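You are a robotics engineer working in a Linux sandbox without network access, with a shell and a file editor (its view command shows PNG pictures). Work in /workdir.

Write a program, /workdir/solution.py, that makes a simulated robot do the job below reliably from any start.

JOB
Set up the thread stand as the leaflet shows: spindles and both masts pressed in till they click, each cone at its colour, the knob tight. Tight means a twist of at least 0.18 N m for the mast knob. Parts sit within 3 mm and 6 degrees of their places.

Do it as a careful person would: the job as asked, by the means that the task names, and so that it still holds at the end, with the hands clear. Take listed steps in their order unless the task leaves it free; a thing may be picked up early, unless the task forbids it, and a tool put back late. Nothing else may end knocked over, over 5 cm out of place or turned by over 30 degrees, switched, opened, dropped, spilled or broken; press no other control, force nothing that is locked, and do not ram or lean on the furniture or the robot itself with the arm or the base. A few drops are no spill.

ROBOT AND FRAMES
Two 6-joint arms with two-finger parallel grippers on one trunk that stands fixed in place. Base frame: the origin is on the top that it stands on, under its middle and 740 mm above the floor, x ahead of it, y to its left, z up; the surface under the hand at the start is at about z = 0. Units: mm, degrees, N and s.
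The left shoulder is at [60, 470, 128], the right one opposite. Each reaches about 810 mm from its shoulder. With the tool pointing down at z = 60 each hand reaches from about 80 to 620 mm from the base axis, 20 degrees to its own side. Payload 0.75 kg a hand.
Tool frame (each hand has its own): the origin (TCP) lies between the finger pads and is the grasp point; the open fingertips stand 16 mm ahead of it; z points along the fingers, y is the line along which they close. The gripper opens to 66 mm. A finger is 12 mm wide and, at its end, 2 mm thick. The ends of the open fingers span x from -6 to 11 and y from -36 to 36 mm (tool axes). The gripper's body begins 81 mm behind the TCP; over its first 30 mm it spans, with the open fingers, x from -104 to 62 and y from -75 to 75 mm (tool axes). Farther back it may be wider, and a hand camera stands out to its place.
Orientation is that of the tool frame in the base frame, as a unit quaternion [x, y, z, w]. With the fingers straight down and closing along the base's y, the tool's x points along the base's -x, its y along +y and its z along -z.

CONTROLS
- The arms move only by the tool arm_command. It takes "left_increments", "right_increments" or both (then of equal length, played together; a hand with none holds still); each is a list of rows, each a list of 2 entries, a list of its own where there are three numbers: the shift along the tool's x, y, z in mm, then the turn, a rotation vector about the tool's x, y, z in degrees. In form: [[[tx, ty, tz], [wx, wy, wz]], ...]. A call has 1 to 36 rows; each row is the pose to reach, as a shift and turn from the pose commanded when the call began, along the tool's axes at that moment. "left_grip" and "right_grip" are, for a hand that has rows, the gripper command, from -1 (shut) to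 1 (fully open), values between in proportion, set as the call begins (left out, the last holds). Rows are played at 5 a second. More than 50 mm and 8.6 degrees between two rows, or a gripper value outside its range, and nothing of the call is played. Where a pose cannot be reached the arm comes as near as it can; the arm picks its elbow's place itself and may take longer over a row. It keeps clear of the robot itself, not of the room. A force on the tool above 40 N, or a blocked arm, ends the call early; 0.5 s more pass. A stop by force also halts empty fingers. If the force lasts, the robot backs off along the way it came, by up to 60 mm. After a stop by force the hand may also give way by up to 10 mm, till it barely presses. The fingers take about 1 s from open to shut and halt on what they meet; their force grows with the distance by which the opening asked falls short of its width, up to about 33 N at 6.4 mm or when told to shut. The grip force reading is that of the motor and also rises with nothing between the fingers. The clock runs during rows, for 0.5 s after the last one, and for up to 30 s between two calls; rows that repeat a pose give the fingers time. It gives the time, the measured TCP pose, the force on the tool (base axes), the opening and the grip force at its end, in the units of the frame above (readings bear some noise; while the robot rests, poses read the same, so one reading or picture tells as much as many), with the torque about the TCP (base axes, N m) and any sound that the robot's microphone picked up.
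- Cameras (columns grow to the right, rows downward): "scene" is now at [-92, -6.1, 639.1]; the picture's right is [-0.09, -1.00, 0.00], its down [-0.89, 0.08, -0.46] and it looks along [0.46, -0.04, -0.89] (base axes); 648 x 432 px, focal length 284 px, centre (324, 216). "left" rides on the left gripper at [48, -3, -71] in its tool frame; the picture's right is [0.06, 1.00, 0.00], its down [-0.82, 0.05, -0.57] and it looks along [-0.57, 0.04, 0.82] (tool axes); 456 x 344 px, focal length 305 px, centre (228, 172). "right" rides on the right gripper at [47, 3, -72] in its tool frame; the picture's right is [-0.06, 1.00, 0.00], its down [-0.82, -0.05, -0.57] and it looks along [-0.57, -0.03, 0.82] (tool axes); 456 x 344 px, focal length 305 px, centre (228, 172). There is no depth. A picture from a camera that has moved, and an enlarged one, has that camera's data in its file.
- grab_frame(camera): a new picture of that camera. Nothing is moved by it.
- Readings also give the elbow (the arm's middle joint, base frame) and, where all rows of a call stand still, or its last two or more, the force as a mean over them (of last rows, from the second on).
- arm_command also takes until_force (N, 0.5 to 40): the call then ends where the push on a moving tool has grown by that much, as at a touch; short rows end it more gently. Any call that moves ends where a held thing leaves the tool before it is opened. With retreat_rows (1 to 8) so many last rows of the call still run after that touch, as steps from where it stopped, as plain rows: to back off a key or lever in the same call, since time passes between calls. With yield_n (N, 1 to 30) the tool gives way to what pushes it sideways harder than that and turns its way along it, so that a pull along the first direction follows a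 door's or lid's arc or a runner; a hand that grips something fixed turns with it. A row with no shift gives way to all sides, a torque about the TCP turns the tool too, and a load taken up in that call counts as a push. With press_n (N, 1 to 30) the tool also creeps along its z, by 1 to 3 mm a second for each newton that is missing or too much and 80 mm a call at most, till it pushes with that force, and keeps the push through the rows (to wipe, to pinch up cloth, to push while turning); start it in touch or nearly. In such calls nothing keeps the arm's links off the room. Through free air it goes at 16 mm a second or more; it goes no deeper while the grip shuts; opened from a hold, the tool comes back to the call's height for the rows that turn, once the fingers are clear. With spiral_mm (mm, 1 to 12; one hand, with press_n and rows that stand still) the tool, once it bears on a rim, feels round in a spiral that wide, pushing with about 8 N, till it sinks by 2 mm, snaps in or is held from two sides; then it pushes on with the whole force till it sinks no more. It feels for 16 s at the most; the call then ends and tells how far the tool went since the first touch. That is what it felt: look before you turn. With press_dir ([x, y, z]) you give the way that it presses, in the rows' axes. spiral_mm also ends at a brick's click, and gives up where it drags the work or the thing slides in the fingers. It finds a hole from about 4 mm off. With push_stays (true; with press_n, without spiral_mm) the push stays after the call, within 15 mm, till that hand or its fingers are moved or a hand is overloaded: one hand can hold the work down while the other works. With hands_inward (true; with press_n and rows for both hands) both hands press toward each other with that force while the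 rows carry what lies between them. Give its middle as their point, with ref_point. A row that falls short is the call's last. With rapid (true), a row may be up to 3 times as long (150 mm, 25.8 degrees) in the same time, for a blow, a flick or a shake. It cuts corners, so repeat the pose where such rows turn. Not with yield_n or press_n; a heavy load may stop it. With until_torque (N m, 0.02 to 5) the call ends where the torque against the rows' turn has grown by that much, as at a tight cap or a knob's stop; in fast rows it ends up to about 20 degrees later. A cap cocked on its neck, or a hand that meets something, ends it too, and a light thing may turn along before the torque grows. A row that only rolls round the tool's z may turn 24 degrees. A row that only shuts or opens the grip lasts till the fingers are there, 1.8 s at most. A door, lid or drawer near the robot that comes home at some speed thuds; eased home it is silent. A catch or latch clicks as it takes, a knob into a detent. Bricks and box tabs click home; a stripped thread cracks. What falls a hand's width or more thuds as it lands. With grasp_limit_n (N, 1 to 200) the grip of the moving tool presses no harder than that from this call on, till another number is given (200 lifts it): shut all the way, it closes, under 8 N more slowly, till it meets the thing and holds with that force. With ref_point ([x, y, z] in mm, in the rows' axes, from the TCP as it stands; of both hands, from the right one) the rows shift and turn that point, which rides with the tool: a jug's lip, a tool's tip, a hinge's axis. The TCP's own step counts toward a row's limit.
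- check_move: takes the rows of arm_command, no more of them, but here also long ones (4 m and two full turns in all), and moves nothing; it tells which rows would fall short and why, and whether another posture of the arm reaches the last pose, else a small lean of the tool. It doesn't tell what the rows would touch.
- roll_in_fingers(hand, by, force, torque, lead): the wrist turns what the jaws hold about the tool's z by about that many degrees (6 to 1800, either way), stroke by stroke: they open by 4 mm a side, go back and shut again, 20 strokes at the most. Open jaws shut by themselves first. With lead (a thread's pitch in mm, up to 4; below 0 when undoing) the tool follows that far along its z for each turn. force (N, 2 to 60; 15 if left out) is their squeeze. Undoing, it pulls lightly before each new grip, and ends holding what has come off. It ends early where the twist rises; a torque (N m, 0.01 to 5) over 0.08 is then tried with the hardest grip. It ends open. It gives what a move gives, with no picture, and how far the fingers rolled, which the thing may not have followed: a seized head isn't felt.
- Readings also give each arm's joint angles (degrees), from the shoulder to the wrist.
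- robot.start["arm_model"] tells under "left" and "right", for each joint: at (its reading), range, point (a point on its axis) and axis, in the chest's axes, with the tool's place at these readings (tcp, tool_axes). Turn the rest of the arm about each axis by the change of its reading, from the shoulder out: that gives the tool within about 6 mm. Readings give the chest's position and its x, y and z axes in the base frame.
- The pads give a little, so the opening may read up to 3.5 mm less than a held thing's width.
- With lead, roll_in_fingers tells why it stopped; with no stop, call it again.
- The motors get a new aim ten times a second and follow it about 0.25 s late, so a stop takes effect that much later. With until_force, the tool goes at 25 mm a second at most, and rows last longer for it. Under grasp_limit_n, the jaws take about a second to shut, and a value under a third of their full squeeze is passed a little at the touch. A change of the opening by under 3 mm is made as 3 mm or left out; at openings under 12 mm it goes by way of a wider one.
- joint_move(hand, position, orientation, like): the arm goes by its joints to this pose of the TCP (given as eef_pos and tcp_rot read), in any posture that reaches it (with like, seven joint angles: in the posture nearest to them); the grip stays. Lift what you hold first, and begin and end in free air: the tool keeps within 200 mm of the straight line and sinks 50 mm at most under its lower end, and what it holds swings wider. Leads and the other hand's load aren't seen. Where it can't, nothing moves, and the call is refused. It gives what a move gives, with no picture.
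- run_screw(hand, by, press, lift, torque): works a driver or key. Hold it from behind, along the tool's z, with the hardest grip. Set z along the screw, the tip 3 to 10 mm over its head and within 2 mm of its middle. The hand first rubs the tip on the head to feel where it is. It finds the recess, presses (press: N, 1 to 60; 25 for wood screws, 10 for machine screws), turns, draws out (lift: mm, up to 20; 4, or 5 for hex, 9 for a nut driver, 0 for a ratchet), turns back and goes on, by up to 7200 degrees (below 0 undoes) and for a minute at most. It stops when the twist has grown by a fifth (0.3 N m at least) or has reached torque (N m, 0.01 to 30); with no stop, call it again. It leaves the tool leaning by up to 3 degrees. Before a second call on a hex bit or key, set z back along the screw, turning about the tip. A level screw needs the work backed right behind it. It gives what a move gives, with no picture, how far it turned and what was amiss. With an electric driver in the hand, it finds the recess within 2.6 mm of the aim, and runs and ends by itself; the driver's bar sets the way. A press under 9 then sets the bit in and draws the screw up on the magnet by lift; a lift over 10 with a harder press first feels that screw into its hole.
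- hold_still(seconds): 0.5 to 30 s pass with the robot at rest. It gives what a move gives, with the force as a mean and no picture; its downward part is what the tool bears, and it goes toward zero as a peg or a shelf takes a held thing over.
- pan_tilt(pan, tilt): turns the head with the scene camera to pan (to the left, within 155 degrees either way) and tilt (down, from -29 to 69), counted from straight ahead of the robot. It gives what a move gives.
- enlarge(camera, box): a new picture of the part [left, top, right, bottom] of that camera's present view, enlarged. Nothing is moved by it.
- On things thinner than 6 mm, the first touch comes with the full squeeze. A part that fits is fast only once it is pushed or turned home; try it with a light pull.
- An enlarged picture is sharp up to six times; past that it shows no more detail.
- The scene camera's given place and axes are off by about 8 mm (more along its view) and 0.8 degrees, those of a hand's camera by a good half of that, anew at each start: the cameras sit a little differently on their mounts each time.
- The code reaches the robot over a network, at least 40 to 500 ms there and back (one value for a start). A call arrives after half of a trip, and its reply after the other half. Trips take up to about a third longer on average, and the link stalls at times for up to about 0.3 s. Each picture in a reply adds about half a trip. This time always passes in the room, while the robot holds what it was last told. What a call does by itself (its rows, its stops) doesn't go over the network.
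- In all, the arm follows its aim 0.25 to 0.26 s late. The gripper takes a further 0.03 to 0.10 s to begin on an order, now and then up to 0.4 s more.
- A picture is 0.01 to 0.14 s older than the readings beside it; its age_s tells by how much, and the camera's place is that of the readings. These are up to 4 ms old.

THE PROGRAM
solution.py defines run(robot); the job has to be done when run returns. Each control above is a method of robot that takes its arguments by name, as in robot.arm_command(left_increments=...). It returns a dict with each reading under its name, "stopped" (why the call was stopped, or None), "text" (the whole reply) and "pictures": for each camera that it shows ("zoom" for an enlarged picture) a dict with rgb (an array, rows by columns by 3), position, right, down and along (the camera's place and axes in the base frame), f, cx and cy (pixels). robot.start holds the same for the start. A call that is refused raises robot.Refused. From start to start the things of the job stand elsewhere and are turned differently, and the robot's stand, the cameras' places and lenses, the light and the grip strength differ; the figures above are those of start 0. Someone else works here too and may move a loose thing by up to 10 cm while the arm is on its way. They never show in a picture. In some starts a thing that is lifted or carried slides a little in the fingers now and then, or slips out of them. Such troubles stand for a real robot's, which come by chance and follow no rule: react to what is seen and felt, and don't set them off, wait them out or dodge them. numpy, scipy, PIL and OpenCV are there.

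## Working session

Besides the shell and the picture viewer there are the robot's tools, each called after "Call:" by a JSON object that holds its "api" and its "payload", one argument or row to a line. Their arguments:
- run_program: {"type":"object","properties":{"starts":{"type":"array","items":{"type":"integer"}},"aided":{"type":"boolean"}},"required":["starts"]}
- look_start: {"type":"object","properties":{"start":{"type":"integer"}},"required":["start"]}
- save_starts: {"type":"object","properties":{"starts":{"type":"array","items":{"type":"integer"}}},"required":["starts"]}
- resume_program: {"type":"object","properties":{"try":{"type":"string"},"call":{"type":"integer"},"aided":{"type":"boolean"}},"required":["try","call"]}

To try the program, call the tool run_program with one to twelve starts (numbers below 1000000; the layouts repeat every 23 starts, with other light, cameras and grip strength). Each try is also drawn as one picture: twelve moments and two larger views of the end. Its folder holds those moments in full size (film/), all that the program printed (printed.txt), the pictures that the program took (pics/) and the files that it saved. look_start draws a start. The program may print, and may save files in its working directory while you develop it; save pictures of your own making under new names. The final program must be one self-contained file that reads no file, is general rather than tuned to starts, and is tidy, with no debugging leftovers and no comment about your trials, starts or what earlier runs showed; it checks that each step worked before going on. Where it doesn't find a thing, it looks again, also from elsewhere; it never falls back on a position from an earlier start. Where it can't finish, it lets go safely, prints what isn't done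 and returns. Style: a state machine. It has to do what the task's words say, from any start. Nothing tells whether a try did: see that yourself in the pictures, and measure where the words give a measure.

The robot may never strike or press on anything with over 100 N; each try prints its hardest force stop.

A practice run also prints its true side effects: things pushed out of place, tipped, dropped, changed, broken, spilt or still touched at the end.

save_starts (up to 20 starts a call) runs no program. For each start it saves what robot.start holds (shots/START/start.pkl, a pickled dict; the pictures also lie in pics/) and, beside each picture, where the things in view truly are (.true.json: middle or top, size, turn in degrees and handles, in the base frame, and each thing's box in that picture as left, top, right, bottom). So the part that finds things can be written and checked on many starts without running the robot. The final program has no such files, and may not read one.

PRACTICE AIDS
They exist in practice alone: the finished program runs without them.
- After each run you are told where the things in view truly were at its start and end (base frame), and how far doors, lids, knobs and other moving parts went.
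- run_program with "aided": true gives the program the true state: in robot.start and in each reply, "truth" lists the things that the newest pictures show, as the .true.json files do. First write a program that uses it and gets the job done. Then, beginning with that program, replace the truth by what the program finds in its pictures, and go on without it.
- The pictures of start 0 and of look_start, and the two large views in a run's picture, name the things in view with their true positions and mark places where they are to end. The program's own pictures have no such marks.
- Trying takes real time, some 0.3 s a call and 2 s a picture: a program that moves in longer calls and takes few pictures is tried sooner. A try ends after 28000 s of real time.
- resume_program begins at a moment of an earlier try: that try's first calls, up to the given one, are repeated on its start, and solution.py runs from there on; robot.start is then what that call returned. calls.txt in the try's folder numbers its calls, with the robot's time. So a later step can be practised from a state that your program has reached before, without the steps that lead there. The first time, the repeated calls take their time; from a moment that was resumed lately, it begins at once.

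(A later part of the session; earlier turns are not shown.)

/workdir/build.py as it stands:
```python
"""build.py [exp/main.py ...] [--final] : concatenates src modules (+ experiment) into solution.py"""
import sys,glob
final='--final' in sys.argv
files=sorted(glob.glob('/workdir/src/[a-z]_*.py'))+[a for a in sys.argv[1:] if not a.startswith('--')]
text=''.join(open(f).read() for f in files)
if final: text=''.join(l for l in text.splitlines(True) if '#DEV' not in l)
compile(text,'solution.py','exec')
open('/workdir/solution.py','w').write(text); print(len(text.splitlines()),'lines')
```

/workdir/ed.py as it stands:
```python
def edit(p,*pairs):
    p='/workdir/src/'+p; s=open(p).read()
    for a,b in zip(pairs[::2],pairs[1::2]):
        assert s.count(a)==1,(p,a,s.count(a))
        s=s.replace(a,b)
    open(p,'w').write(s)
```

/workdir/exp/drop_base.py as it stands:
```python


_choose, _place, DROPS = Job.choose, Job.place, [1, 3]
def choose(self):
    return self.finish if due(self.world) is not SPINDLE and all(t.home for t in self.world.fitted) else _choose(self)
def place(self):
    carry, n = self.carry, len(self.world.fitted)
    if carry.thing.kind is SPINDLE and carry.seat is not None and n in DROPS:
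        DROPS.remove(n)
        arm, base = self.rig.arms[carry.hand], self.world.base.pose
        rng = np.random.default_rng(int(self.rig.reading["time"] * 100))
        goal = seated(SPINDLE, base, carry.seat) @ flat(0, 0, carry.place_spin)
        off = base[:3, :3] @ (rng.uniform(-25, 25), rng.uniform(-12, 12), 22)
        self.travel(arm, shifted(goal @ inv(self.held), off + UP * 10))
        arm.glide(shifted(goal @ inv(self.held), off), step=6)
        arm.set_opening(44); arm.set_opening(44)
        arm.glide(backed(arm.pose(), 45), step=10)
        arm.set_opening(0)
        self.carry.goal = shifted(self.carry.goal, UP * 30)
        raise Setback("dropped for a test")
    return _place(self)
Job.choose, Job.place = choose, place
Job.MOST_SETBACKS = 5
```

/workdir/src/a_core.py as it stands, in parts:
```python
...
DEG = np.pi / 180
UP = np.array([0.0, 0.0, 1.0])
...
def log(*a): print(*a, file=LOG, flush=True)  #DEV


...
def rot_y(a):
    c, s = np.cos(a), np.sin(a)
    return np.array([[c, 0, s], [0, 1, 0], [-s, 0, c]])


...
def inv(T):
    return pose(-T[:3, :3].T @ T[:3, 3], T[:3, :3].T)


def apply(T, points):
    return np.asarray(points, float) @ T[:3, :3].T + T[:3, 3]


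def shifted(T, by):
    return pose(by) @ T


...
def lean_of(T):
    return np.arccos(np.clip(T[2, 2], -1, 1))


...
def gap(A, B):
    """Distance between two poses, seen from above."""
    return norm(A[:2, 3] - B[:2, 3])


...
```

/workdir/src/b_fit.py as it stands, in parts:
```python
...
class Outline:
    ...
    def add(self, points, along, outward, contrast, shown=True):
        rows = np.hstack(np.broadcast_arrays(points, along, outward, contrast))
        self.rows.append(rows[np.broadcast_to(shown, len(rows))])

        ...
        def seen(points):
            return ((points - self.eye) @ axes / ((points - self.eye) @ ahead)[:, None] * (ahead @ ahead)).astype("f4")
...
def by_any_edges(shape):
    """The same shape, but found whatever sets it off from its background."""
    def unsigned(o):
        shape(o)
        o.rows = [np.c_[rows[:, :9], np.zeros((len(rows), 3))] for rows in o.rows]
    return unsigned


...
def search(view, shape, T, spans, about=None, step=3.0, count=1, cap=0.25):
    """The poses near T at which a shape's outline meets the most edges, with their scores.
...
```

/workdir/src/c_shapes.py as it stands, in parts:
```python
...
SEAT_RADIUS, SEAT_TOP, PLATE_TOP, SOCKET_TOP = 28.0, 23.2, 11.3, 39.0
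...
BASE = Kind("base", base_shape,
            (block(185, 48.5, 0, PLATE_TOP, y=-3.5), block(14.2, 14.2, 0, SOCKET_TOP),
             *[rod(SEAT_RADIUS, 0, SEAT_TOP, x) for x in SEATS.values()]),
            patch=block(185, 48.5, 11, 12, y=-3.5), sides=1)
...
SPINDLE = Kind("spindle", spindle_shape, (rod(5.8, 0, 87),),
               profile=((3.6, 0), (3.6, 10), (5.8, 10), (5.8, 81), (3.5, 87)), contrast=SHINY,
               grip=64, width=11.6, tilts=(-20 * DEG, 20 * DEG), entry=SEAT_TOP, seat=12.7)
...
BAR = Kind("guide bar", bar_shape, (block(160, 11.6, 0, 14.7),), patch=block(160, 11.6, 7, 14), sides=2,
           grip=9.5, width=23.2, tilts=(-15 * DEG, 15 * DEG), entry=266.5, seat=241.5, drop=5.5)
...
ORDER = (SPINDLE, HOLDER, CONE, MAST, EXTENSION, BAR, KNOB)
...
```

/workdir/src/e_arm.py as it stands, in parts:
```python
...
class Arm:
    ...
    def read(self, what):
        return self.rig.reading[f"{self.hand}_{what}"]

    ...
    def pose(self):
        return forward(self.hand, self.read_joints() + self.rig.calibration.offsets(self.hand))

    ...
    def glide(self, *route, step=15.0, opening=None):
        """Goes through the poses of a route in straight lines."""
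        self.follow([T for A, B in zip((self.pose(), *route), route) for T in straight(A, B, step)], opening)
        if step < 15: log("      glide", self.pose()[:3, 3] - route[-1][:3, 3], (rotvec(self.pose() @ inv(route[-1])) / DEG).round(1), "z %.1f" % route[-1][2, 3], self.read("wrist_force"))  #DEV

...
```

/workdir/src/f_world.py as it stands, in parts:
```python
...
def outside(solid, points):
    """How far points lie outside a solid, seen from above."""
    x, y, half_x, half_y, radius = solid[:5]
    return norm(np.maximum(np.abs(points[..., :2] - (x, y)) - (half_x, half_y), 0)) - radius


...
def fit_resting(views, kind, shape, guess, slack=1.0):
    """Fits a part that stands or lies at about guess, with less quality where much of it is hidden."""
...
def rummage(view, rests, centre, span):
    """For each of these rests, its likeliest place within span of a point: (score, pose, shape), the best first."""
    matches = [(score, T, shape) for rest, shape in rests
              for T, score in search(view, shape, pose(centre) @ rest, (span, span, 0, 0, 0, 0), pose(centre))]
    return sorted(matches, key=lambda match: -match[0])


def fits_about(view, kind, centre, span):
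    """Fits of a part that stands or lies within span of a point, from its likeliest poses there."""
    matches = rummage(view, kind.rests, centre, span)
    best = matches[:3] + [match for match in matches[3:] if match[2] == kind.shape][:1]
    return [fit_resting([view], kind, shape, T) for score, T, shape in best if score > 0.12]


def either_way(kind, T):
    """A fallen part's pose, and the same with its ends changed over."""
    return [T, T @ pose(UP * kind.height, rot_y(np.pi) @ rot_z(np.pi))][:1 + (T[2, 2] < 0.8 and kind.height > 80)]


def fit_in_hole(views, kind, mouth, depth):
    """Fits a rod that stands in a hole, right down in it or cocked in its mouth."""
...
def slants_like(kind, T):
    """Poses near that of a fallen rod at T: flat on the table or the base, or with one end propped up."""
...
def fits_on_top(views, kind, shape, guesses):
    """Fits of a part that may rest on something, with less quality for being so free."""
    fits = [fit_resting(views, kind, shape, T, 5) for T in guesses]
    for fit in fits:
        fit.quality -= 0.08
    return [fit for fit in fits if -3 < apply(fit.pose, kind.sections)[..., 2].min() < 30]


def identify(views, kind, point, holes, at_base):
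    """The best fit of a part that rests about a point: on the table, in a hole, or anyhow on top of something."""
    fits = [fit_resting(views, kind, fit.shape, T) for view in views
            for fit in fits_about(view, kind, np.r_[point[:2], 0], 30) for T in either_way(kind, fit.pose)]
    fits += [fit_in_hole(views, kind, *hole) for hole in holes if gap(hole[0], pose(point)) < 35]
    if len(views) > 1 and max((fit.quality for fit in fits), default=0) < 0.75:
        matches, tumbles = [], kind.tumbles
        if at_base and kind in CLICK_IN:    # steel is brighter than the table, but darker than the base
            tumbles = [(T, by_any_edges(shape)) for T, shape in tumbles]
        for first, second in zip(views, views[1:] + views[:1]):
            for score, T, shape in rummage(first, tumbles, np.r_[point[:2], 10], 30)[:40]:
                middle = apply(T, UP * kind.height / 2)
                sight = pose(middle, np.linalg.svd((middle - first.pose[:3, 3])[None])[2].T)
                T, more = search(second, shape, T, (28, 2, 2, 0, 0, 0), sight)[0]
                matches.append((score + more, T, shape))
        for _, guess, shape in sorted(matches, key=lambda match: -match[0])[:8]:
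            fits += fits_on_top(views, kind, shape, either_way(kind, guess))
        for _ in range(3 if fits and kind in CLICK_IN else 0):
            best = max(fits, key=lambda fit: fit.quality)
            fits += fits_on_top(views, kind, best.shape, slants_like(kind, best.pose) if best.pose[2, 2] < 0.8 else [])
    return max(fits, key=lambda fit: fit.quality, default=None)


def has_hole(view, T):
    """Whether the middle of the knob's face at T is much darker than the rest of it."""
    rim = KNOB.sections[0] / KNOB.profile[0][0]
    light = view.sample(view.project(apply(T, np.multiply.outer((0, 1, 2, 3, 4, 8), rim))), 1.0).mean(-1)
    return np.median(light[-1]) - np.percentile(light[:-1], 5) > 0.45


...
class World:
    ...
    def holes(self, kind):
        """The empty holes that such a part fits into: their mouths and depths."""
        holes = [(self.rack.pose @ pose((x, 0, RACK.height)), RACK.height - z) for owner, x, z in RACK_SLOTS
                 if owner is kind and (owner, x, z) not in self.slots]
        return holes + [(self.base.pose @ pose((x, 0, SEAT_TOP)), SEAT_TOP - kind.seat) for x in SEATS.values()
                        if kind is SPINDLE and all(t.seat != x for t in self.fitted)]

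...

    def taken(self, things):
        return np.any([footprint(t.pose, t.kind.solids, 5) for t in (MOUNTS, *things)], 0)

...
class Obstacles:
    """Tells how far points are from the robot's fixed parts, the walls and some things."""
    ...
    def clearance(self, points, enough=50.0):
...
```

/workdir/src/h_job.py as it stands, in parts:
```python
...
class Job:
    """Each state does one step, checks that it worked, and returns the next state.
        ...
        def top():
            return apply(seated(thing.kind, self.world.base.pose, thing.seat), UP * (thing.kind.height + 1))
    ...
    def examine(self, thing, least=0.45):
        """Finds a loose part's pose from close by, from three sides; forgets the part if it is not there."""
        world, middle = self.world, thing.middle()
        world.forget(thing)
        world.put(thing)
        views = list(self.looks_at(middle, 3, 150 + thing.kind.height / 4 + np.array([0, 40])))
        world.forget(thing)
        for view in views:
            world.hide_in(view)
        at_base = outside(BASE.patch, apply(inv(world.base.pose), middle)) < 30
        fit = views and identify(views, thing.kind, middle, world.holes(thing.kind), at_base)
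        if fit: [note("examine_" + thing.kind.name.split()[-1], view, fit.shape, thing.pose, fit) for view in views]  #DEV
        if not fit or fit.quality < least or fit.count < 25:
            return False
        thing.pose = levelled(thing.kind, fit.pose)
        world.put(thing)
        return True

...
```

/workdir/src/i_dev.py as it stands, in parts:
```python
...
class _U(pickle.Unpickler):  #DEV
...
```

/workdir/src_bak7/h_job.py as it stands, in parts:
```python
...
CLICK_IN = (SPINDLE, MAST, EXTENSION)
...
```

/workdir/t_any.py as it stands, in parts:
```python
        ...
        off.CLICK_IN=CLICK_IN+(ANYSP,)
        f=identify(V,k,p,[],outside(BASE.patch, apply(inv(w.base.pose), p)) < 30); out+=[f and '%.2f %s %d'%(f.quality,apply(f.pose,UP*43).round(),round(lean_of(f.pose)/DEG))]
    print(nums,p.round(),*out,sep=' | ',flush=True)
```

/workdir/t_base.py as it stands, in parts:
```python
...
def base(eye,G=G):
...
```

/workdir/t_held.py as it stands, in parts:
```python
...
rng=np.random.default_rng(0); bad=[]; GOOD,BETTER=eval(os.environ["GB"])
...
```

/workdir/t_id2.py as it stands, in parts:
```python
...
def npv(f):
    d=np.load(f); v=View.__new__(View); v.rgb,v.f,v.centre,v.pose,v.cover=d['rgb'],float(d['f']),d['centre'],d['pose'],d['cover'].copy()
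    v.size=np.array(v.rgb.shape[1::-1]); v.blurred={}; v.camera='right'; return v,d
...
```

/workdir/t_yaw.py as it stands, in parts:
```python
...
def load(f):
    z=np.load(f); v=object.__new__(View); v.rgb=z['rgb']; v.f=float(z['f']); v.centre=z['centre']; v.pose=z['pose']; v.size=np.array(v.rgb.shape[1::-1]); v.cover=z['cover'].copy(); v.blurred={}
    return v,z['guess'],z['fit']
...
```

```bash
cd /workdir; for s in 204 200 213 219; do echo "--- $s"; grep -n "SETBACK\|examine\|^pick spindle\|   hunt " runs/075_start$s/log.txt | awk '/examine/{k=$3 $4 $NF; if(k==p) next; p=k} {print}' | sed 's/ d \[.*\] at/ at/; s/examine_spindle/ex/; s/  */ /g; s/^[0-9]*://' | cut -c1-110 | awk '/SETBACK place dropped/{f=1} f' | head -$([ $s = 204 ] && echo 34 || echo 16); done
```

```text
--- 204
SETBACK place dropped for a test
SETBACK inspect the spindle is not in its place
 #226 ex q=0.34 n=53 at [236.3 -22.3 14.5]
 hunt spindle 0.41 [ 433. -417. 6.] lean 90
 hunt spindle 0.35 [ 552. -451. 6.] lean 90
 hunt spindle 0.35 [ 481. -429. 6.] lean 90
 #233 ex q=0.23 n=47 at [ 373.8 -401.7 5.5]
 #240 ex q=0.21 n=34 at [ 494. -438. 6.1]
 #248 ex q=0.24 n=52 at [ 433.8 -419.6 4.9]
 hunt spindle 0.58 [237. -20. 56.] lean 3
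 hunt spindle 0.47 [264. 30. 29.] lean 90
 hunt spindle 0.41 [276. -45. 29.] lean 90
 hunt spindle 0.40 [282. -87. 29.] lean 90
 hunt spindle 0.38 [184. 34. 29.] lean 90
 hunt spindle 0.35 [201. -36. 43.] lean 0
 #259 ex q=0.45 n=29 at [264.5 92.4 3.2]
 #268 ex q=0.25 n=47 at [270.2 -54.7 27.8]
 #274 ex q=0.27 n=39 at [229.2 -66.2 17.7]
 hunt spindle 0.52 [225. -36. 67.] lean 0
 hunt spindle 0.50 [232. 27. 29.] lean 90
 hunt spindle 0.49 [510. 240. 6.] lean 90
 hunt spindle 0.44 [475. 207. 6.] lean 90
 hunt spindle 0.37 [ 192. -175. 29.] lean 90
 hunt spindle 0.34 [418. 145. 6.] lean 90
 hunt spindle 0.34 [ 184. -123. 29.] lean 90
 hunt spindle 0.32 [171. 5. 29.] lean 90
 hunt spindle 0.30 [299. 38. 44.] lean 0
 #282 ex q=0.32 n=51 at [237.7 -22.3 14.6]
 #290 ex q=0.23 n=43 at [279.6 3.6 11.4]
 #298 ex q=0.35 n=39 at [541.9 284.2 0.7]
 hunt spindle 0.73 [237. -23. 67.] lean 0
 hunt spindle 0.69 [279. 57. 29.] lean 90
 hunt spindle 0.65 [295. 91. 6.] lean 90
 hunt spindle 0.51 [254. 11. 44.] lean 0
--- 200
SETBACK place dropped for a test
SETBACK inspect the spindle is not in its place
 #206 ex q=0.42 n=32 at [248.4 48.9 7.6]
 hunt spindle 0.58 [274. -24. 67.] lean 0
 hunt spindle 0.43 [308. 55. 29.] lean 90
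 hunt spindle 0.39 [252. 36. 29.] lean 90
 hunt spindle 0.36 [303. -32. 29.] lean 90
 hunt spindle 0.36 [322. 3. 29.] lean 90
 #216 ex q=0.22 n=25 at [316.8 79.5 -0.1]
 #223 ex q=0.28 n=38 at [233.7 -1.4 1.6]
 #232 ex q=0.27 n=28 at [276.2 -2.7 -0.3]
 hunt spindle 0.64 [275. -25. 66.] lean 0
 hunt spindle 0.64 [ 415. -112. 6.] lean 90
 hunt spindle 0.48 [ 563. -523. 7.] lean 90
 hunt spindle 0.45 [364. -83. 29.] lean 90
 hunt spindle 0.44 [314. -46. 44.] lean 0
--- 213
SETBACK place dropped for a test
SETBACK inspect the spindle is not in its place
 #176 ex q=0.29 n=35 at [302.2 -38.1 12.2]
 hunt spindle 0.76 [305. -58. 67.] lean 0
 hunt spindle 0.41 [320. -40. 29.] lean 90
 #182 ex q=0.40 n=44 at [317.2 7. 8.8]
 hunt spindle 0.65 [323. -61. 44.] lean 0
 #188 ex q=0.40 n=54 at [353.8 -97.7 8.6]
 hunt spindle 0.66 [305. -58. 67.] lean 0
 hunt spindle 0.44 [301. 33. 29.] lean 90
 hunt spindle 0.42 [342. -90. 29.] lean 90
 hunt spindle 0.41 [ 363. -149. 29.] lean 90
 hunt spindle 0.38 [255. -79. 67.] lean 0
 hunt spindle 0.35 [245. -45. 29.] lean 90
 hunt spindle 0.31 [256. -79. 29.] lean 90
 #197 ex q=0.52 n=61 at [303.9 69.9 3.4]
--- 219
SETBACK place dropped for a test
SETBACK inspect the spindle is not in its place
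 #167 ex q=0.41 n=61 at [273. -47.4 11.8]
 hunt spindle 0.34 [472. 307. 6.] lean 90
 #174 ex q=0.53 n=75 at [462.2 259.6 6.3]
 hunt spindle 0.68 [274. -47. 67.] lean 0
 hunt spindle 0.54 [309. -14. 29.] lean 90
 hunt spindle 0.51 [301. -58. 29.] lean 90
 hunt spindle 0.43 [448. 179. 6.] lean 90
 hunt spindle 0.42 [317. 25. 29.] lean 90
 hunt spindle 0.39 [284. 62. 29.] lean 90
 hunt spindle 0.38 [294. -98. 29.] lean 90
 hunt spindle 0.38 [239. 31. 29.] lean 90
 hunt spindle 0.31 [228. -29. 29.] lean 90
 #183 ex q=0.38 n=25 at [307.5 -57.2 5.7]
 #189 ex q=0.27 n=36 at [295.5 -53.6 28.2]
```

```bash
cd /workdir && python3 - <<'E'
from ed import edit
edit('f_world.py', '''    fits += [fit_in_hole(views, kind, *hole) for hole in holes''', '''    standing = [(T, shape) for T, shape in kind.rests if shape == kind.shape]
    for view, z in itertools.product(views, (PLATE_TOP, SEAT_TOP) if at_base else ()):
        _, T, shape = rummage(view, standing, np.r_[point[:2], z], 30)[0]
        fits.append(fit_resting(views, kind, shape, T))
    fits += [fit_in_hole(views, kind, *hole) for hole in holes''')
edit('f_world.py', '''on the table, in a hole, or anyhow on top of something."""''', '''on the table or the base, in a hole, or anyhow on top."""''')
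E
for s in 204 213; do grep -n "SETBACK\|examine\|^pick spindle" runs/075_start$s/log.txt | awk '/examine/{k=$3 $4 $NF; if(k==p) next; p=k} {print}' | sed 's/ d \[.*\] at/ at/; s/examine_spindle/ex/; s/  */ /g; s/^[0-9]*://' | cut -c1-110 | tail -7; done
cat > t_id3.py <<'E'
import off,sys,time,io
from off import *
off.LOG=io.StringIO()
exec(open('t_id2.py').read().split('cases=[]')[0].split('off.LOG=None')[1])
for r in sys.argv[1:]:
    r='runs/075_start'+r
    groups={}
    for f in sorted(glob.glob(r+'/dbg/*examine*.npz')): groups.setdefault(np.load(f)['fit'].tobytes(),[]).append(f)
    w=off._U(open(sorted(glob.glob(r+'/st/*'))[-1],'rb')).load()[1]['world']; n=0
    for fs in groups.values():
        V=[npv(f) for f in fs]; d=V[0][1]; V=[v for v,_ in V]; p=apply(d['guess'],UP*43.5)
        if outside(BASE.patch, apply(inv(w.base.pose), p)) >= 30: continue
        n+=1
        if n>9: break
        f=identify(V,SPINDLE,p,[],True)
        print(r[-3:],fs[0].split('/')[-1][:4],p.round(),'was',apply(d['fit'],UP*43.5).round(),'now',f and '%.2f n%d %s %d'%(f.quality,f.count,apply(f.pose,UP*43).round(),round(lean_of(f.pose)/DEG)),flush=True)
E
(timeout 400 python3 t_id3.py 200 204 > u1.txt 2>&1 &  timeout 400 python3 t_id3.py 213 219 > u2.txt 2>&1; wait); cat u1.txt u2.txt | sed 's/  */ /g'
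```

```text
 #701 ex q=0.30 n=55 at [286.5 -80.1 7.9]
 #708 ex q=0.40 n=40 at [ 267.5 -219.5 20.6]
 #714 ex q=0.23 n=59 at [ 311.9 -261.4 14.5]
 #722 ex q=0.55 n=30 at [269.4 18.4 12.8]
SETBACK choose no hand can get the spindle to its place
 #737 ex q=0.45 n=57 at [276.3 16.8 3.6]
SETBACK choose no hand can get the spindle to its place
 #1171 ex q=0.24 n=45 at [ 270.1 -134.6 20.5]
 #1178 ex q=0.42 n=21 at [209.6 62.9 7.2]
 #1191 ex q=0.47 n=20 at [641.7 91.5 5.9]
 #1193 ex q=0.42 n=54 at [579.2 86.5 60.3]
 #1202 ex q=0.33 n=47 at [ 321.9 -289.8 6.7]
 #1216 ex q=0.53 n=83 at [ 781.5 -575.1 5.8]
SETBACK choose no hand can get the spindle to its place
200 0206 [258. -32. 56.] was [228. 10. 7.] now 0.72 n101 [274. -24. 67.] 0
200 0216 [308. 55. 29.] was [317. 79. 43.] now 0.33 n33 [296. 54. 66.] 0
200 0223 [252. 36. 29.] was [217. 4. 41.] now 0.28 n38 [217. 4. 41.] 24
200 0232 [303. -32. 29.] was [276. -3. 43.] now 0.79 n94 [274. -24. 66.] 0
200 0266 [ 147. -148. 29.] was [ 146. -135. 6.] now 0.52 n30 [ 146. -135. 6.] 90
200 0272 [ 171. -104. 29.] was [ 153. -135. 11.] now 0.36 n60 [ 153. -135. 11.] 90
200 0278 [ 210. -192. 29.] was [ 204. -217. 6.] now 0.50 n29 [ 203. -217. 6.] 90
200 0287 [311. 86. 29.] was [312. 84. 6.] now 0.51 n75 [312. 84. 6.] 92
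200 0310 [ 142. -119. 29.] was [ 165. -101. 6.] now 0.50 n31 [ 165. -102. 6.] 90
204 0226 [236. -14. 56.] was [237. -24. 58.] now 0.54 n87 [237. -24. 66.] 0
204 0259 [264. 30. 29.] was [271. 49. 3.] now 0.45 n29 [271. 50. 3.] 90
204 0268 [276. -45. 29.] was [262. -73. 66.] now 0.25 n47 [262. -73. 66.] 28
204 0274 [282. -87. 29.] was [249. -67. 56.] now 0.27 n39 [249. -67. 56.] 27
204 0282 [225. -36. 67.] was [237. -24. 58.] now 0.59 n94 [237. -24. 67.] 0
204 0290 [232. 27. 29.] was [262. -2. 51.] now 0.28 n34 [218. 0. 67.] 0
204 0309 [279. 57. 29.] was [276. 6. 21.] now 0.36 n66 [276. 5. 21.] 90
204 0323 [254. 11. 44.] was [236. -24. 59.] now 0.36 n23 [272. 25. 6.] 90
204 0332 [ 297. -147. 29.] was [ 296. -130. 6.] now 0.46 n24 [ 296. -130. 6.] 90
213 0176 [293. -42. 56.] was [302. -37. 56.] now 0.68 n85 [305. -58. 66.] 0
213 0182 [320. -40. 29.] was [332. -34. 8.] now 0.62 n74 [305. -58. 66.] 0
213 0188 [323. -61. 44.] was [340. -57. 8.] now 0.40 n54 [340. -57. 8.] 91
213 0197 [301. 33. 29.] was [317. 29. 3.] now 0.52 n61 [317. 29. 3.] 90
213 0206 [342. -90. 29.] was [368. -58. 43.] now 0.22 n31 [319. -63. 67.] 0
213 0212 [ 363. -149. 29.] was [ 377. -148. 44.] now 0.23 n44 [ 377. -148. 43.] 26
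213 0236 [235. -92. 29.] was [257. -74. 17.] now 0.35 n67 [257. -74. 17.] 106
213 0244 [ 371. -175. 29.] was [ 380. -182. 9.] now 0.52 n23 [ 381. -182. 9.] 90
213 0250 [ 385. -217. 29.] was [ 378. -193. 27.] now 0.48 n122 [ 378. -194. 27.] 89
219 0167 [270. -37. 56.] was [274. -47. 55.] now 0.65 n86 [274. -48. 67.] 0
219 0183 [309. -14. 29.] was [316. -14. 6.] now 0.38 n25 [315. -15. 6.] 90
219 0189 [301. -58. 29.] was [278. -49. 68.] now 0.71 n85 [273. -47. 67.] 0
219 0206 [208. -41. 29.] was [227. -2. 7.] now 0.48 n50 [227. -2. 7.] 90
219 0213 [219. 11. 29.] was [245. -17. 18.] now 0.35 n64 [246. -16. 18.] 107
219 0221 [244. -67. 67.] was [247. -93. 45.] now 0.70 n88 [274. -48. 66.] 0
219 0241 [274. 58. 29.] was [291. 73. 43.] now 0.31 n35 [280. 56. 66.] 0
219 0278 [226. 36. 29.] was [190. 33. 16.] now 0.29 n55 [190. 33. 17.] 108
219 0654 [ 232. -239. 56.] was [ 228. -230. 59.] now 0.50 n64 [ 227. -232. 66.] 0
```

```bash
cd /workdir && cat > t_id4.py <<'E'
import off,sys,time,io,re
from off import *
off.LOG=io.StringIO()
for r in sorted(glob.glob('runs/075_*'))+sorted(glob.glob('runs/05*'))+sorted(glob.glob('runs/06*')):
    if not glob.glob(r+'/dbg/*examine*.npz') or not glob.glob(r+'/st/*'): continue
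    q={int(n):float(x) for n,x in re.findall(r'#(\d+) examine_\w+ q=([\d.]+)',open(r+'/log.txt').read())}
    sts=sorted(glob.glob(r+'/st/*')); seen=set(); out=[]
    for f in sorted(glob.glob(r+'/dbg/*examine*.npz')):
        n=int(f.split('/')[-1][:4]); 
        if q.get(n,0)<0.44: continue
        T=np.load(f)['fit']; k=[k for k in ORDER if k.name.split()[-1]==f[:-4].split('_')[-1]][0]
        if T.tobytes() in seen or T[2,2]>0.5 or k is BAR: continue
        seen.add(T.tobytes())
        try: w=off._U(open([s for s in sts if int(s[-8:-4])<=n][-1],'rb')).load()[1]['world']
        except Exception as e: continue
        ob=Obstacles([w.base,w.rack],w.wall_distance)
        c=[ob.clearance(apply(T,UP*k.height*s)[None]) for s in (0.25,0.5,0.75)]
        out.append('%s%.2f:%.0f'%(k.name[0],q[n],np.median(c)))
    if out: print(r[5:],*out[:26])
E
python3 t_id4.py
```

```text
075_start200 s0.52:0 s0.50:0 s0.51:3 s0.50:0 s0.49:3 s0.44:0 s0.50:0 s0.46:0 s0.44:50
075_start204 s0.45:0 s0.46:0 s0.56:0 s0.46:0 s0.45:5 s0.44:0 s0.53:0 s0.55:2 s0.45:0
075_start213 s0.52:1 s0.52:0 s0.48:15 s0.48:0 s0.53:0 s0.44:6 s0.45:-3 s0.49:3 s0.51:0 s0.46:0 s0.44:0 s0.47:8 s0.44:0 s0.50:1 s0.48:0 s0.44:0 s0.48:-3 s0.47:0 s0.47:-3 s0.53:6
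075_start219 s0.53:10 s0.47:10 s0.48:0 s0.49:0 s0.54:12 s0.84:19 s0.84:50 s0.49:18 s0.46:12 s0.54:10 s0.50:28 s0.44:19 s0.58:28
050_start141 c0.71:50 c0.68:50
050_start149 s0.46:0 s0.50:0 s0.48:0 s0.66:0 s0.73:50 s0.45:0 s0.71:50 s0.45:50 s0.48:0 s0.53:9 s0.75:50 s0.75:50 s0.45:50 s0.72:50 s0.73:50 s0.56:50 s0.44:1 s0.74:50
056_start166 c0.76:36
```

```bash
cd /workdir && python3 - <<'E'
import re
from ed import edit
s=open('src/f_world.py').read()
a=s.index('def identify(views'); b=s.index('def has_hole')
s=s[:a]+'''def fits_at_any_slant(views, kind, tumbles, point):
    """Fits of a part that has come down on something; one view gives its direction, the next its distance."""
    matches = []
    for first, second in zip(views, views[1:] + views[:1]):
        for score, T, shape in rummage(first, tumbles, np.r_[point[:2], 10], 30)[:40]:
            middle = apply(T, UP * kind.height / 2)
            sight = pose(middle, np.linalg.svd((middle - first.pose[:3, 3])[None])[2].T)
            T, more = search(second, shape, T, (28, 2, 2, 0, 0, 0), sight)[0]
            matches.append((score + more, T, shape))
    return [fit for _, T, shape in sorted(matches, key=lambda match: -match[0])[:8]
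            for fit in fits_on_top(views, kind, shape, either_way(kind, T))]


'''+s[b:]
open('src/f_world.py','w').write(s)
edit('f_world.py','''    def taken(self, things):''','''    def identify(self, views, kind, point):
        """The best fit of a part that rests about a point: on the table or the base, in a hole, or anyhow on top."""
        at_base = outside(BASE.patch, apply(inv(self.base.pose), point)) < 30
        fixtures = Obstacles([self.base, self.rack], self.wall_distance)

        def merit(fit):
            """The edges of the base or the rack can look like a fallen part, but like one that is sunk into them."""
            room = [fixtures.clearance(apply(fit.pose, UP * kind.height * s)[None]) for s in (0.25, 0.5, 0.75)]
            return fit.quality - 0.15 * (fit.pose[2, 2] < 0.5 and np.median(room) < 3.5)
        fits = [fit_resting(views, kind, fit.shape, T) for view in views
                for fit in fits_about(view, kind, np.r_[point[:2], 0], 30) for T in either_way(kind, fit.pose)]
        fits += [fit_in_hole(views, kind, *hole) for hole in self.holes(kind) if gap(hole[0], pose(point)) < 35]
        standing = [(T, shape) for T, shape in kind.rests if shape == kind.shape]
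        for view, z in itertools.product(views, (PLATE_TOP, SEAT_TOP) if at_base else ()):
            _, T, shape = rummage(view, standing, np.r_[point[:2], z], 30)[0]
            fits.append(fit_resting(views, kind, shape, T))
        if len(views) > 1 and max(map(merit, fits), default=0) < 0.75:
            tumbles = kind.tumbles
            if at_base and kind in CLICK_IN:    # steel is brighter than the table, but darker than the base
                tumbles = [(T, by_any_edges(shape)) for T, shape in tumbles]
            fits += fits_at_any_slant(views, kind, tumbles, point)
            for _ in range(3 if fits and kind in CLICK_IN else 0):
                best = max(fits, key=merit)
                if best.pose[2, 2] < 0.8:
                    fits += fits_on_top(views, kind, best.shape, slants_like(kind, best.pose))
        best = max(fits, key=merit, default=None)
        if best:
            best.quality = merit(best)
        return best

    def taken(self, things):''')
edit('h_job.py','''        at_base = outside(BASE.patch, apply(inv(world.base.pose), middle)) < 30
        fit = views and identify(views, thing.kind, middle, world.holes(thing.kind), at_base)''','''        fit = views and world.identify(views, thing.kind, middle)''')
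E
sed -i 's/identify(V,k,p,\[\],outside(BASE.patch, apply(inv(w.base.pose), p)) < 30)/w.identify(V,k,p)/' t_any.py; sed -i 's/identify(V,SPINDLE,p,\[\],True)/w.identify(V,SPINDLE,p)/; s/n>9/n>7/' t_id3.py
(timeout 400 python3 t_any.py a > u1.txt 2>&1 &  timeout 400 python3 t_id3.py 200 213 > u2.txt 2>&1; wait); grep -h "^(\|Error" u1.txt; cat u2.txt | sed 's/  */ /g; s/was.*now/now/'
python3 - <<'E'
s=open('/workdir/exp/drop_base.py').read()
s=s.replace("Job.place, [1, 3]","Job.place, [3]").replace("MOST_SETBACKS = 5","MOST_SETBACKS = 4")
s=s.replace("""        arm.glide(shifted(goal @ inv(self.held), off), step=6)
""","""        lean = pose(R=rot_y(rng.choice([-1, 1]) * 14 * DEG))
        arm.glide(shifted(goal @ lean @ inv(self.held), off), step=6)
""")
s+="""_out = Job.outlooks
Job.outlooks = lambda self: itertools.islice(_out(self), 4)
"""
open('/workdir/exp/drop_base.py','w').write(s)
E
python3 build.py exp/drop_base.py && python3 -c "import solution"
```

```text
(377, 379, 381) | [ 130. -154.   20.] | 0.75 [ 156. -167.   19.] 109
(383, 385, 388) | [ 153. -167.    6.] | 0.73 [ 156. -168.   20.] 108
(390, 392, 394) | [ 128. -154.   29.] | 0.76 [ 154. -166.   18.] 109
(397, 399, 401) | [ 39. -23.  80.] | 0.30 [ 41. -19.  67.] 11
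(403, 405, 407) | [142. -94.  72.] | 0.36 [ 128. -102.   54.] 130
(425, 427, 429) | [ 112. -116.   65.] | 0.33 [120. -86.  44.] 24
(431, 434, 436) | [ 108. -204.   68.] | 0.34 [ 134. -191.   15.] 86
200 0206 [258. -32. 56.] now 0.72 n101 [274. -24. 67.] 0
200 0216 [308. 55. 29.] now 0.33 n33 [296. 54. 66.] 0
200 0223 [252. 36. 29.] now 0.28 n38 [217. 4. 41.] 24
200 0232 [303. -32. 29.] now 0.79 n94 [274. -24. 66.] 0
200 0266 [ 147. -148. 29.] now 0.37 n30 [ 146. -135. 6.] 90
200 0272 [ 171. -104. 29.] now 0.29 n51 [ 189. -106. 65.] 13
200 0278 [ 210. -192. 29.] now 0.35 n29 [ 203. -217. 6.] 90
213 0176 [293. -42. 56.] now 0.68 n85 [305. -58. 66.] 0
213 0182 [320. -40. 29.] now 0.62 n74 [305. -58. 66.] 0
213 0188 [323. -61. 44.] now 0.35 n75 [338. -64. 20.] 88
213 0197 [301. 33. 29.] now 0.37 n61 [317. 29. 3.] 90
213 0206 [342. -90. 29.] now 0.22 n31 [319. -63. 67.] 0
213 0212 [ 363. -149. 29.] now 0.23 n44 [ 377. -148. 43.] 26
213 0236 [235. -92. 29.] now 0.35 n67 [257. -74. 17.] 106
2842 lines
```

Call:
{"api": "run_program", "payload": {
  "starts": [204,213]
}}

```text
start 204: the program ran to its end; ended at 606 s after 301 calls; force stops 0; side effects: none; picture: runs/076_start204/film.png
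truly, at the start (base frame, mm): thread stand base middle [348.0, 42.0, 20.0], turned -87.0 degrees; cone holder middle [125.0, -71.0, 16.0], turned 176.0 degrees; overlock cone middle [326.0, 345.0, 48.0], turned -165.0 degrees; cone holder middle [103.0, -273.0, 16.0], turned 153.0 degrees; overlock cone middle [97.0, 269.0, 48.0], turned -166.0 degrees; cone holder middle [184.0, -159.0, 16.0], turned 77.0 degrees; overlock cone middle [355.0, 450.0, 48.0], turned 91.0 degrees; cone holder middle [512.0, -84.0, 16.0], turned 157.0 degrees; overlock cone middle [259.0, 480.0, 48.0], turned 4.0 degrees; thread guide bar middle [232.0, 60.0, 7.0], turned -89.0 degrees; spindle middle [398.0, -214.0, 59.0], turned -55.0 degrees; spindle middle [419.0, -245.0, 59.0], turned -55.0 degrees; spindle middle [441.0, -277.0, 59.0], turned -55.0 degrees; spindle middle [463.0, -308.0, 59.0], turned -55.0 degrees; lower mast middle [486.0, -341.0, 83.0], turned -55.0 degrees; mast extension middle [268.0, -294.0, 58.0], turned -87.0 degrees
truly, at the end (base frame, mm): thread stand base middle [230.0, -62.0, 20.0], turned -83.0 degrees; cone holder middle [125.0, -71.0, 16.0], turned 176.0 degrees; overlock cone middle [326.0, 345.0, 48.0], turned -165.0 degrees; cone holder middle [103.0, -273.0, 16.0], turned 153.0 degrees; overlock cone middle [97.0, 269.0, 48.0], turned -166.0 degrees; cone holder middle [106.0, -167.0, 16.0], turned 93.0 degrees; overlock cone middle [355.0, 450.0, 48.0], turned 91.0 degrees; cone holder middle [512.0, -84.0, 16.0], turned 157.0 degrees; overlock cone middle [259.0, 480.0, 48.0], turned 4.0 degrees; thread guide bar middle [467.0, -452.0, 7.0], turned 165.0 degrees; spindle middle [216.0, 82.0, 56.0], turned 34.0 degrees; spindle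 middle [226.0, -2.0, 56.0], turned -22.0 degrees; spindle middle [240.0, -121.0, 56.0], turned -22.0 degrees; spindle middle [251.0, -206.0, 56.0], turned 136.0 degrees; lower mast middle [485.0, -341.0, 83.0], turned -54.0 degrees; mast extension middle [268.0, -294.0, 58.0], turned -87.0 degrees
place: dropped for a test
inspect: the spindle is not in its place
Not done: 4 x cone holder, 4 x cone, 1 x lower mast, 1 x mast extension, 1 x guide bar, 1 x knob

start 213: the program ran to its end; ended at 516 s after 286 calls; force stops 0; side effects: none; picture: runs/076_start213/film.png
truly, at the start (base frame, mm): thread stand base middle [306.0, 46.0, 20.0], turned -84.0 degrees; cone holder middle [508.0, -382.0, 16.0], turned 14.0 degrees; overlock cone middle [421.0, 300.0, 48.0], turned -96.0 degrees; cone holder middle [290.0, -214.0, 16.0], turned 61.0 degrees; overlock cone middle [295.0, 314.0, 48.0], turned -78.0 degrees; cone holder middle [425.0, -7.0, 16.0], turned -89.0 degrees; overlock cone middle [427.0, 388.0, 48.0], turned -13.0 degrees; cone holder middle [209.0, -314.0, 16.0], turned -70.0 degrees; overlock cone middle [341.0, 496.0, 48.0], turned -160.0 degrees; thread guide bar middle [151.0, 111.0, 7.0], turned -78.0 degrees; spindle middle [426.0, -130.0, 59.0], turned -61.0 degrees; spindle middle [445.0, -164.0, 59.0], turned -61.0 degrees; spindle middle [463.0, -197.0, 59.0], turned -61.0 degrees; spindle middle [481.0, -230.0, 59.0], turned -61.0 degrees; lower mast middle [501.0, -265.0, 83.0], turned -61.0 degrees; mast extension middle [386.0, -357.0, 58.0], turned -119.0 degrees
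truly, at the end (base frame, mm): thread stand base middle [313.0, -107.0, 20.0], turned -69.0 degrees; cone holder middle [508.0, -382.0, 16.0], turned 14.0 degrees; overlock cone middle [421.0, 300.0, 48.0], turned -96.0 degrees; cone holder middle [202.0, -208.0, 16.0], turned 75.0 degrees; overlock cone middle [295.0, 314.0, 48.0], turned -78.0 degrees; cone holder middle [425.0, -7.0, 16.0], turned -89.0 degrees; overlock cone middle [427.0, 388.0, 48.0], turned -13.0 degrees; cone holder middle [209.0, -314.0, 16.0], turned -70.0 degrees; overlock cone middle [341.0, 496.0, 48.0], turned -160.0 degrees; thread guide bar middle [151.0, 111.0, 7.0], turned -78.0 degrees; spindle middle [263.0, 29.0, 56.0], turned -24.0 degrees; spindle middle [294.0, -50.0, 56.0], turned -39.0 degrees; spindle middle [337.0, -162.0, 56.0], turned -53.0 degrees; spindle middle [368.0, -241.0, 56.0], turned 40.0 degrees; lower mast middle [500.0, -266.0, 83.0], turned -61.0 degrees; mast extension middle [386.0, -357.0, 58.0], turned -119.0 degrees
place: dropped for a test
inspect: the spindle is not in its place
Not done: 4 x cone holder, 4 x cone, 1 x lower mast, 1 x mast extension, 1 x guide bar, 1 x knob
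```

```bash
cd /workdir && cp -r src src_bak19 && python3 build.py --final && python3 unused.py; awk 'length>120' solution.py | head; grep -nE '#DEV|pickle|TRACE|truth|open\(' solution.py; python3 -c "import solution; print('ok')"; wc solution.py; cp solution.py final_077.py; diff final_073.py solution.py
```

```text
2744 lines
def __str__ 1141
undefined set()
ok
  2744  16869 132170 solution.py
381a382,389
> def by_any_edges(shape):
>     """The same shape, but found whatever sets it off from its background."""
>     def unsigned(o):
>         shape(o)
>         o.rows = [np.c_[rows[:, :9], np.zeros((len(rows), 3))] for rows in o.rows]
>     return unsigned
> 
> 
1263,1281c1271,1298
< def identify(views, kind, point, holes):
<     """The best fit of a part that rests about a point: on the table, in a hole, or anyhow on top of something."""
<     fits = [fit_resting(views, kind, fit.shape, T) for view in views
<             for fit in fits_about(view, kind, np.r_[point[:2], 0], 30) for T in either_way(kind, fit.pose)]
<     fits += [fit_in_hole(views, kind, *hole) for hole in holes if gap(hole[0], pose(point)) < 35]
<     if len(views) > 1 and max((fit.quality for fit in fits), default=0) < 0.75:
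<         matches = []
<         for first, second in zip(views, views[1:] + views[:1]):
<             for score, T, shape in rummage(first, kind.tumbles, np.r_[point[:2], 10], 30)[:40]:
<                 middle = apply(T, UP * kind.height / 2)
<                 sight = pose(middle, np.linalg.svd((middle - first.pose[:3, 3])[None])[2].T)
<                 T, more = search(second, shape, T, (28, 2, 2, 0, 0, 0), sight)[0]
<                 matches.append((score + more, T, shape))
<         for _, guess, shape in sorted(matches, key=lambda match: -match[0])[:8]:
<             for T in either_way(kind, guess):
<                 fit = fit_resting(views, kind, shape, T, 5)
<                 fit.quality -= 0.08
<                 fits += [fit] if -3 < apply(fit.pose, kind.sections)[..., 2].min() < 30 else []
<     return max(fits, key=lambda fit: fit.quality, default=None)
---
> def slants_like(kind, T):
>     """Poses near that of a fallen rod at T: flat on the table or the base, or with one end propped up."""
>     along, poses = flat(*apply(T, UP * kind.height / 2)[:2], np.arctan2(T[1, 2], T[0, 2])), []
>     for x, y, (rise, low) in itertools.product((-7, 7), (-4, 4), ((0, 0), (0, PLATE_TOP), (-26, 0), (26, 0))):
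>         S = along @ pose((x, y, 0), rot_y(rise / kind.height)) @ kind.lying
>         poses += either_way(kind, shifted(S, UP * (low - apply(S, kind.sections)[..., 2].min())))
>     return poses
> 
> 
> def fits_on_top(views, kind, shape, guesses):
>     """Fits of a part that may rest on something, with less quality for being so free."""
>     fits = [fit_resting(views, kind, shape, T, 5) for T in guesses]
>     for fit in fits:
>         fit.quality -= 0.08
>     return [fit for fit in fits if -3 < apply(fit.pose, kind.sections)[..., 2].min() < 30]
> 
> 
> def fits_at_any_slant(views, kind, tumbles, point):
>     """Fits of a part that has come down on something; one view gives its direction, the next its distance."""
>     matches = []
>     for first, second in zip(views, views[1:] + views[:1]):
>         for score, T, shape in rummage(first, tumbles, np.r_[point[:2], 10], 30)[:40]:
>             middle = apply(T, UP * kind.height / 2)
>             sight = pose(middle, np.linalg.svd((middle - first.pose[:3, 3])[None])[2].T)
>             T, more = search(second, shape, T, (28, 2, 2, 0, 0, 0), sight)[0]
>             matches.append((score + more, T, shape))
>     return [fit for _, T, shape in sorted(matches, key=lambda match: -match[0])[:8]
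>             for fit in fits_on_top(views, kind, shape, either_way(kind, T))]
1359a1377,1384
>     def refit(self, view, kind, guess):
>         """Fits a thing on the table, leaving out what the parts on the stand hide of it."""
>         for thing in self.fitted:
>             thing.hide_in(view)
>         fit = Fit([view], kind.shape, guess, spread(5, yaw=0.03))
>         view.cover[:] = -np.inf
>         return fit
> 
1362,1365c1387
<             for thing in self.fitted:
<                 thing.hide_in(view)
<             fit = Fit([view], base_shape, self.base.pose, spread(5, yaw=0.03))
<             view.cover[:] = -np.inf
---
>             fit = self.refit(view, BASE, self.base.pose)
1380,1383d1401
<         if score < 0.4:
<             if self.rack is None:
<                 raise Setback("the rack was not found")
<             return
1386c1404,1405
<             self.slots = list(RACK_SLOTS)
---
>             if score < 0.4:
>                 raise Setback("the rack was not found")
1389,1391c1408,1412
<         else:
<             merits = [T[:3, 0] @ self.rack.pose[:3, 0] for T in ways]
<         self.rack = Thing(RACK, ways[np.argmax(merits)], "wood")
---
>             self.rack, self.slots = Thing(RACK, ways[np.argmax(merits)], "wood"), list(RACK_SLOTS)
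>         elif score > 0.4:
>             guess = max(ways, key=lambda T: T[:3, 0] @ self.rack.pose[:3, 0])
>             stayed, moved = (self.refit(view, RACK, T) for T in (self.rack.pose, guess))
>             self.rack.pose = (moved if moved.quality > stayed.quality + 0.1 else stayed).pose
1456a1478,1507
>     def identify(self, views, kind, point):
>         """The best fit of a part that rests about a point: on the table or the base, in a hole, or anyhow on top."""
>         at_base = outside(BASE.patch, apply(inv(self.base.pose), point)) < 30
>         fixtures = Obstacles([self.base, self.rack], self.wall_distance)
> 
>         def merit(fit):
>             """The edges of the base or the rack can look like a fallen part, but like one that is sunk into them."""
>             room = [fixtures.clearance(apply(fit.pose, UP * kind.height * s)[None]) for s in (0.25, 0.5, 0.75)]
>             return fit.quality - 0.15 * (fit.pose[2, 2] < 0.5 and np.median(room) < 3.5)
>         fits = [fit_resting(views, kind, fit.shape, T) for view in views
>                 for fit in fits_about(view, kind, np.r_[point[:2], 0], 30) for T in either_way(kind, fit.pose)]
>         fits += [fit_in_hole(views, kind, *hole) for hole in self.holes(kind) if gap(hole[0], pose(point)) < 35]
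>         standing = [(T, shape) for T, shape in kind.rests if shape == kind.shape]
>         for view, z in itertools.product(views, (PLATE_TOP, SEAT_TOP) if at_base else ()):
>             _, T, shape = rummage(view, standing, np.r_[point[:2], z], 30)[0]
>             fits.append(fit_resting(views, kind, shape, T))
>         if len(views) > 1 and max(map(merit, fits), default=0) < 0.75:
>             tumbles = kind.tumbles
>             if at_base and kind in CLICK_IN:    # steel is brighter than the table, but darker than the base
>                 tumbles = [(T, by_any_edges(shape)) for T, shape in tumbles]
>             fits += fits_at_any_slant(views, kind, tumbles, point)
>             for _ in range(3 if fits and kind in CLICK_IN else 0):
>                 best = max(fits, key=merit)
>                 if best.pose[2, 2] < 0.8:
>                     fits += fits_on_top(views, kind, best.shape, slants_like(kind, best.pose))
>         best = max(fits, key=merit, default=None)
>         if best:
>             best.quality = merit(best)
>         return best
> 
2126,2127c2177,2178
<         self.was_short = False      # whether a part was missing in it
<         self.complete = None        # the last picture before it with no part missing
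---
>         self.was_short = False      # whether a part was missing or doubtful in it
>         self.complete = None        # the last picture before it with no such part
2554c2605
<         self.was_short = bool(self.world.missing())
---
>         self.was_short = bool(self.world.missing() or self.doubtful)
2600c2651
<         fit = views and identify(views, thing.kind, middle, world.holes(thing.kind))
---
>         fit = views and world.identify(views, thing.kind, middle)
```

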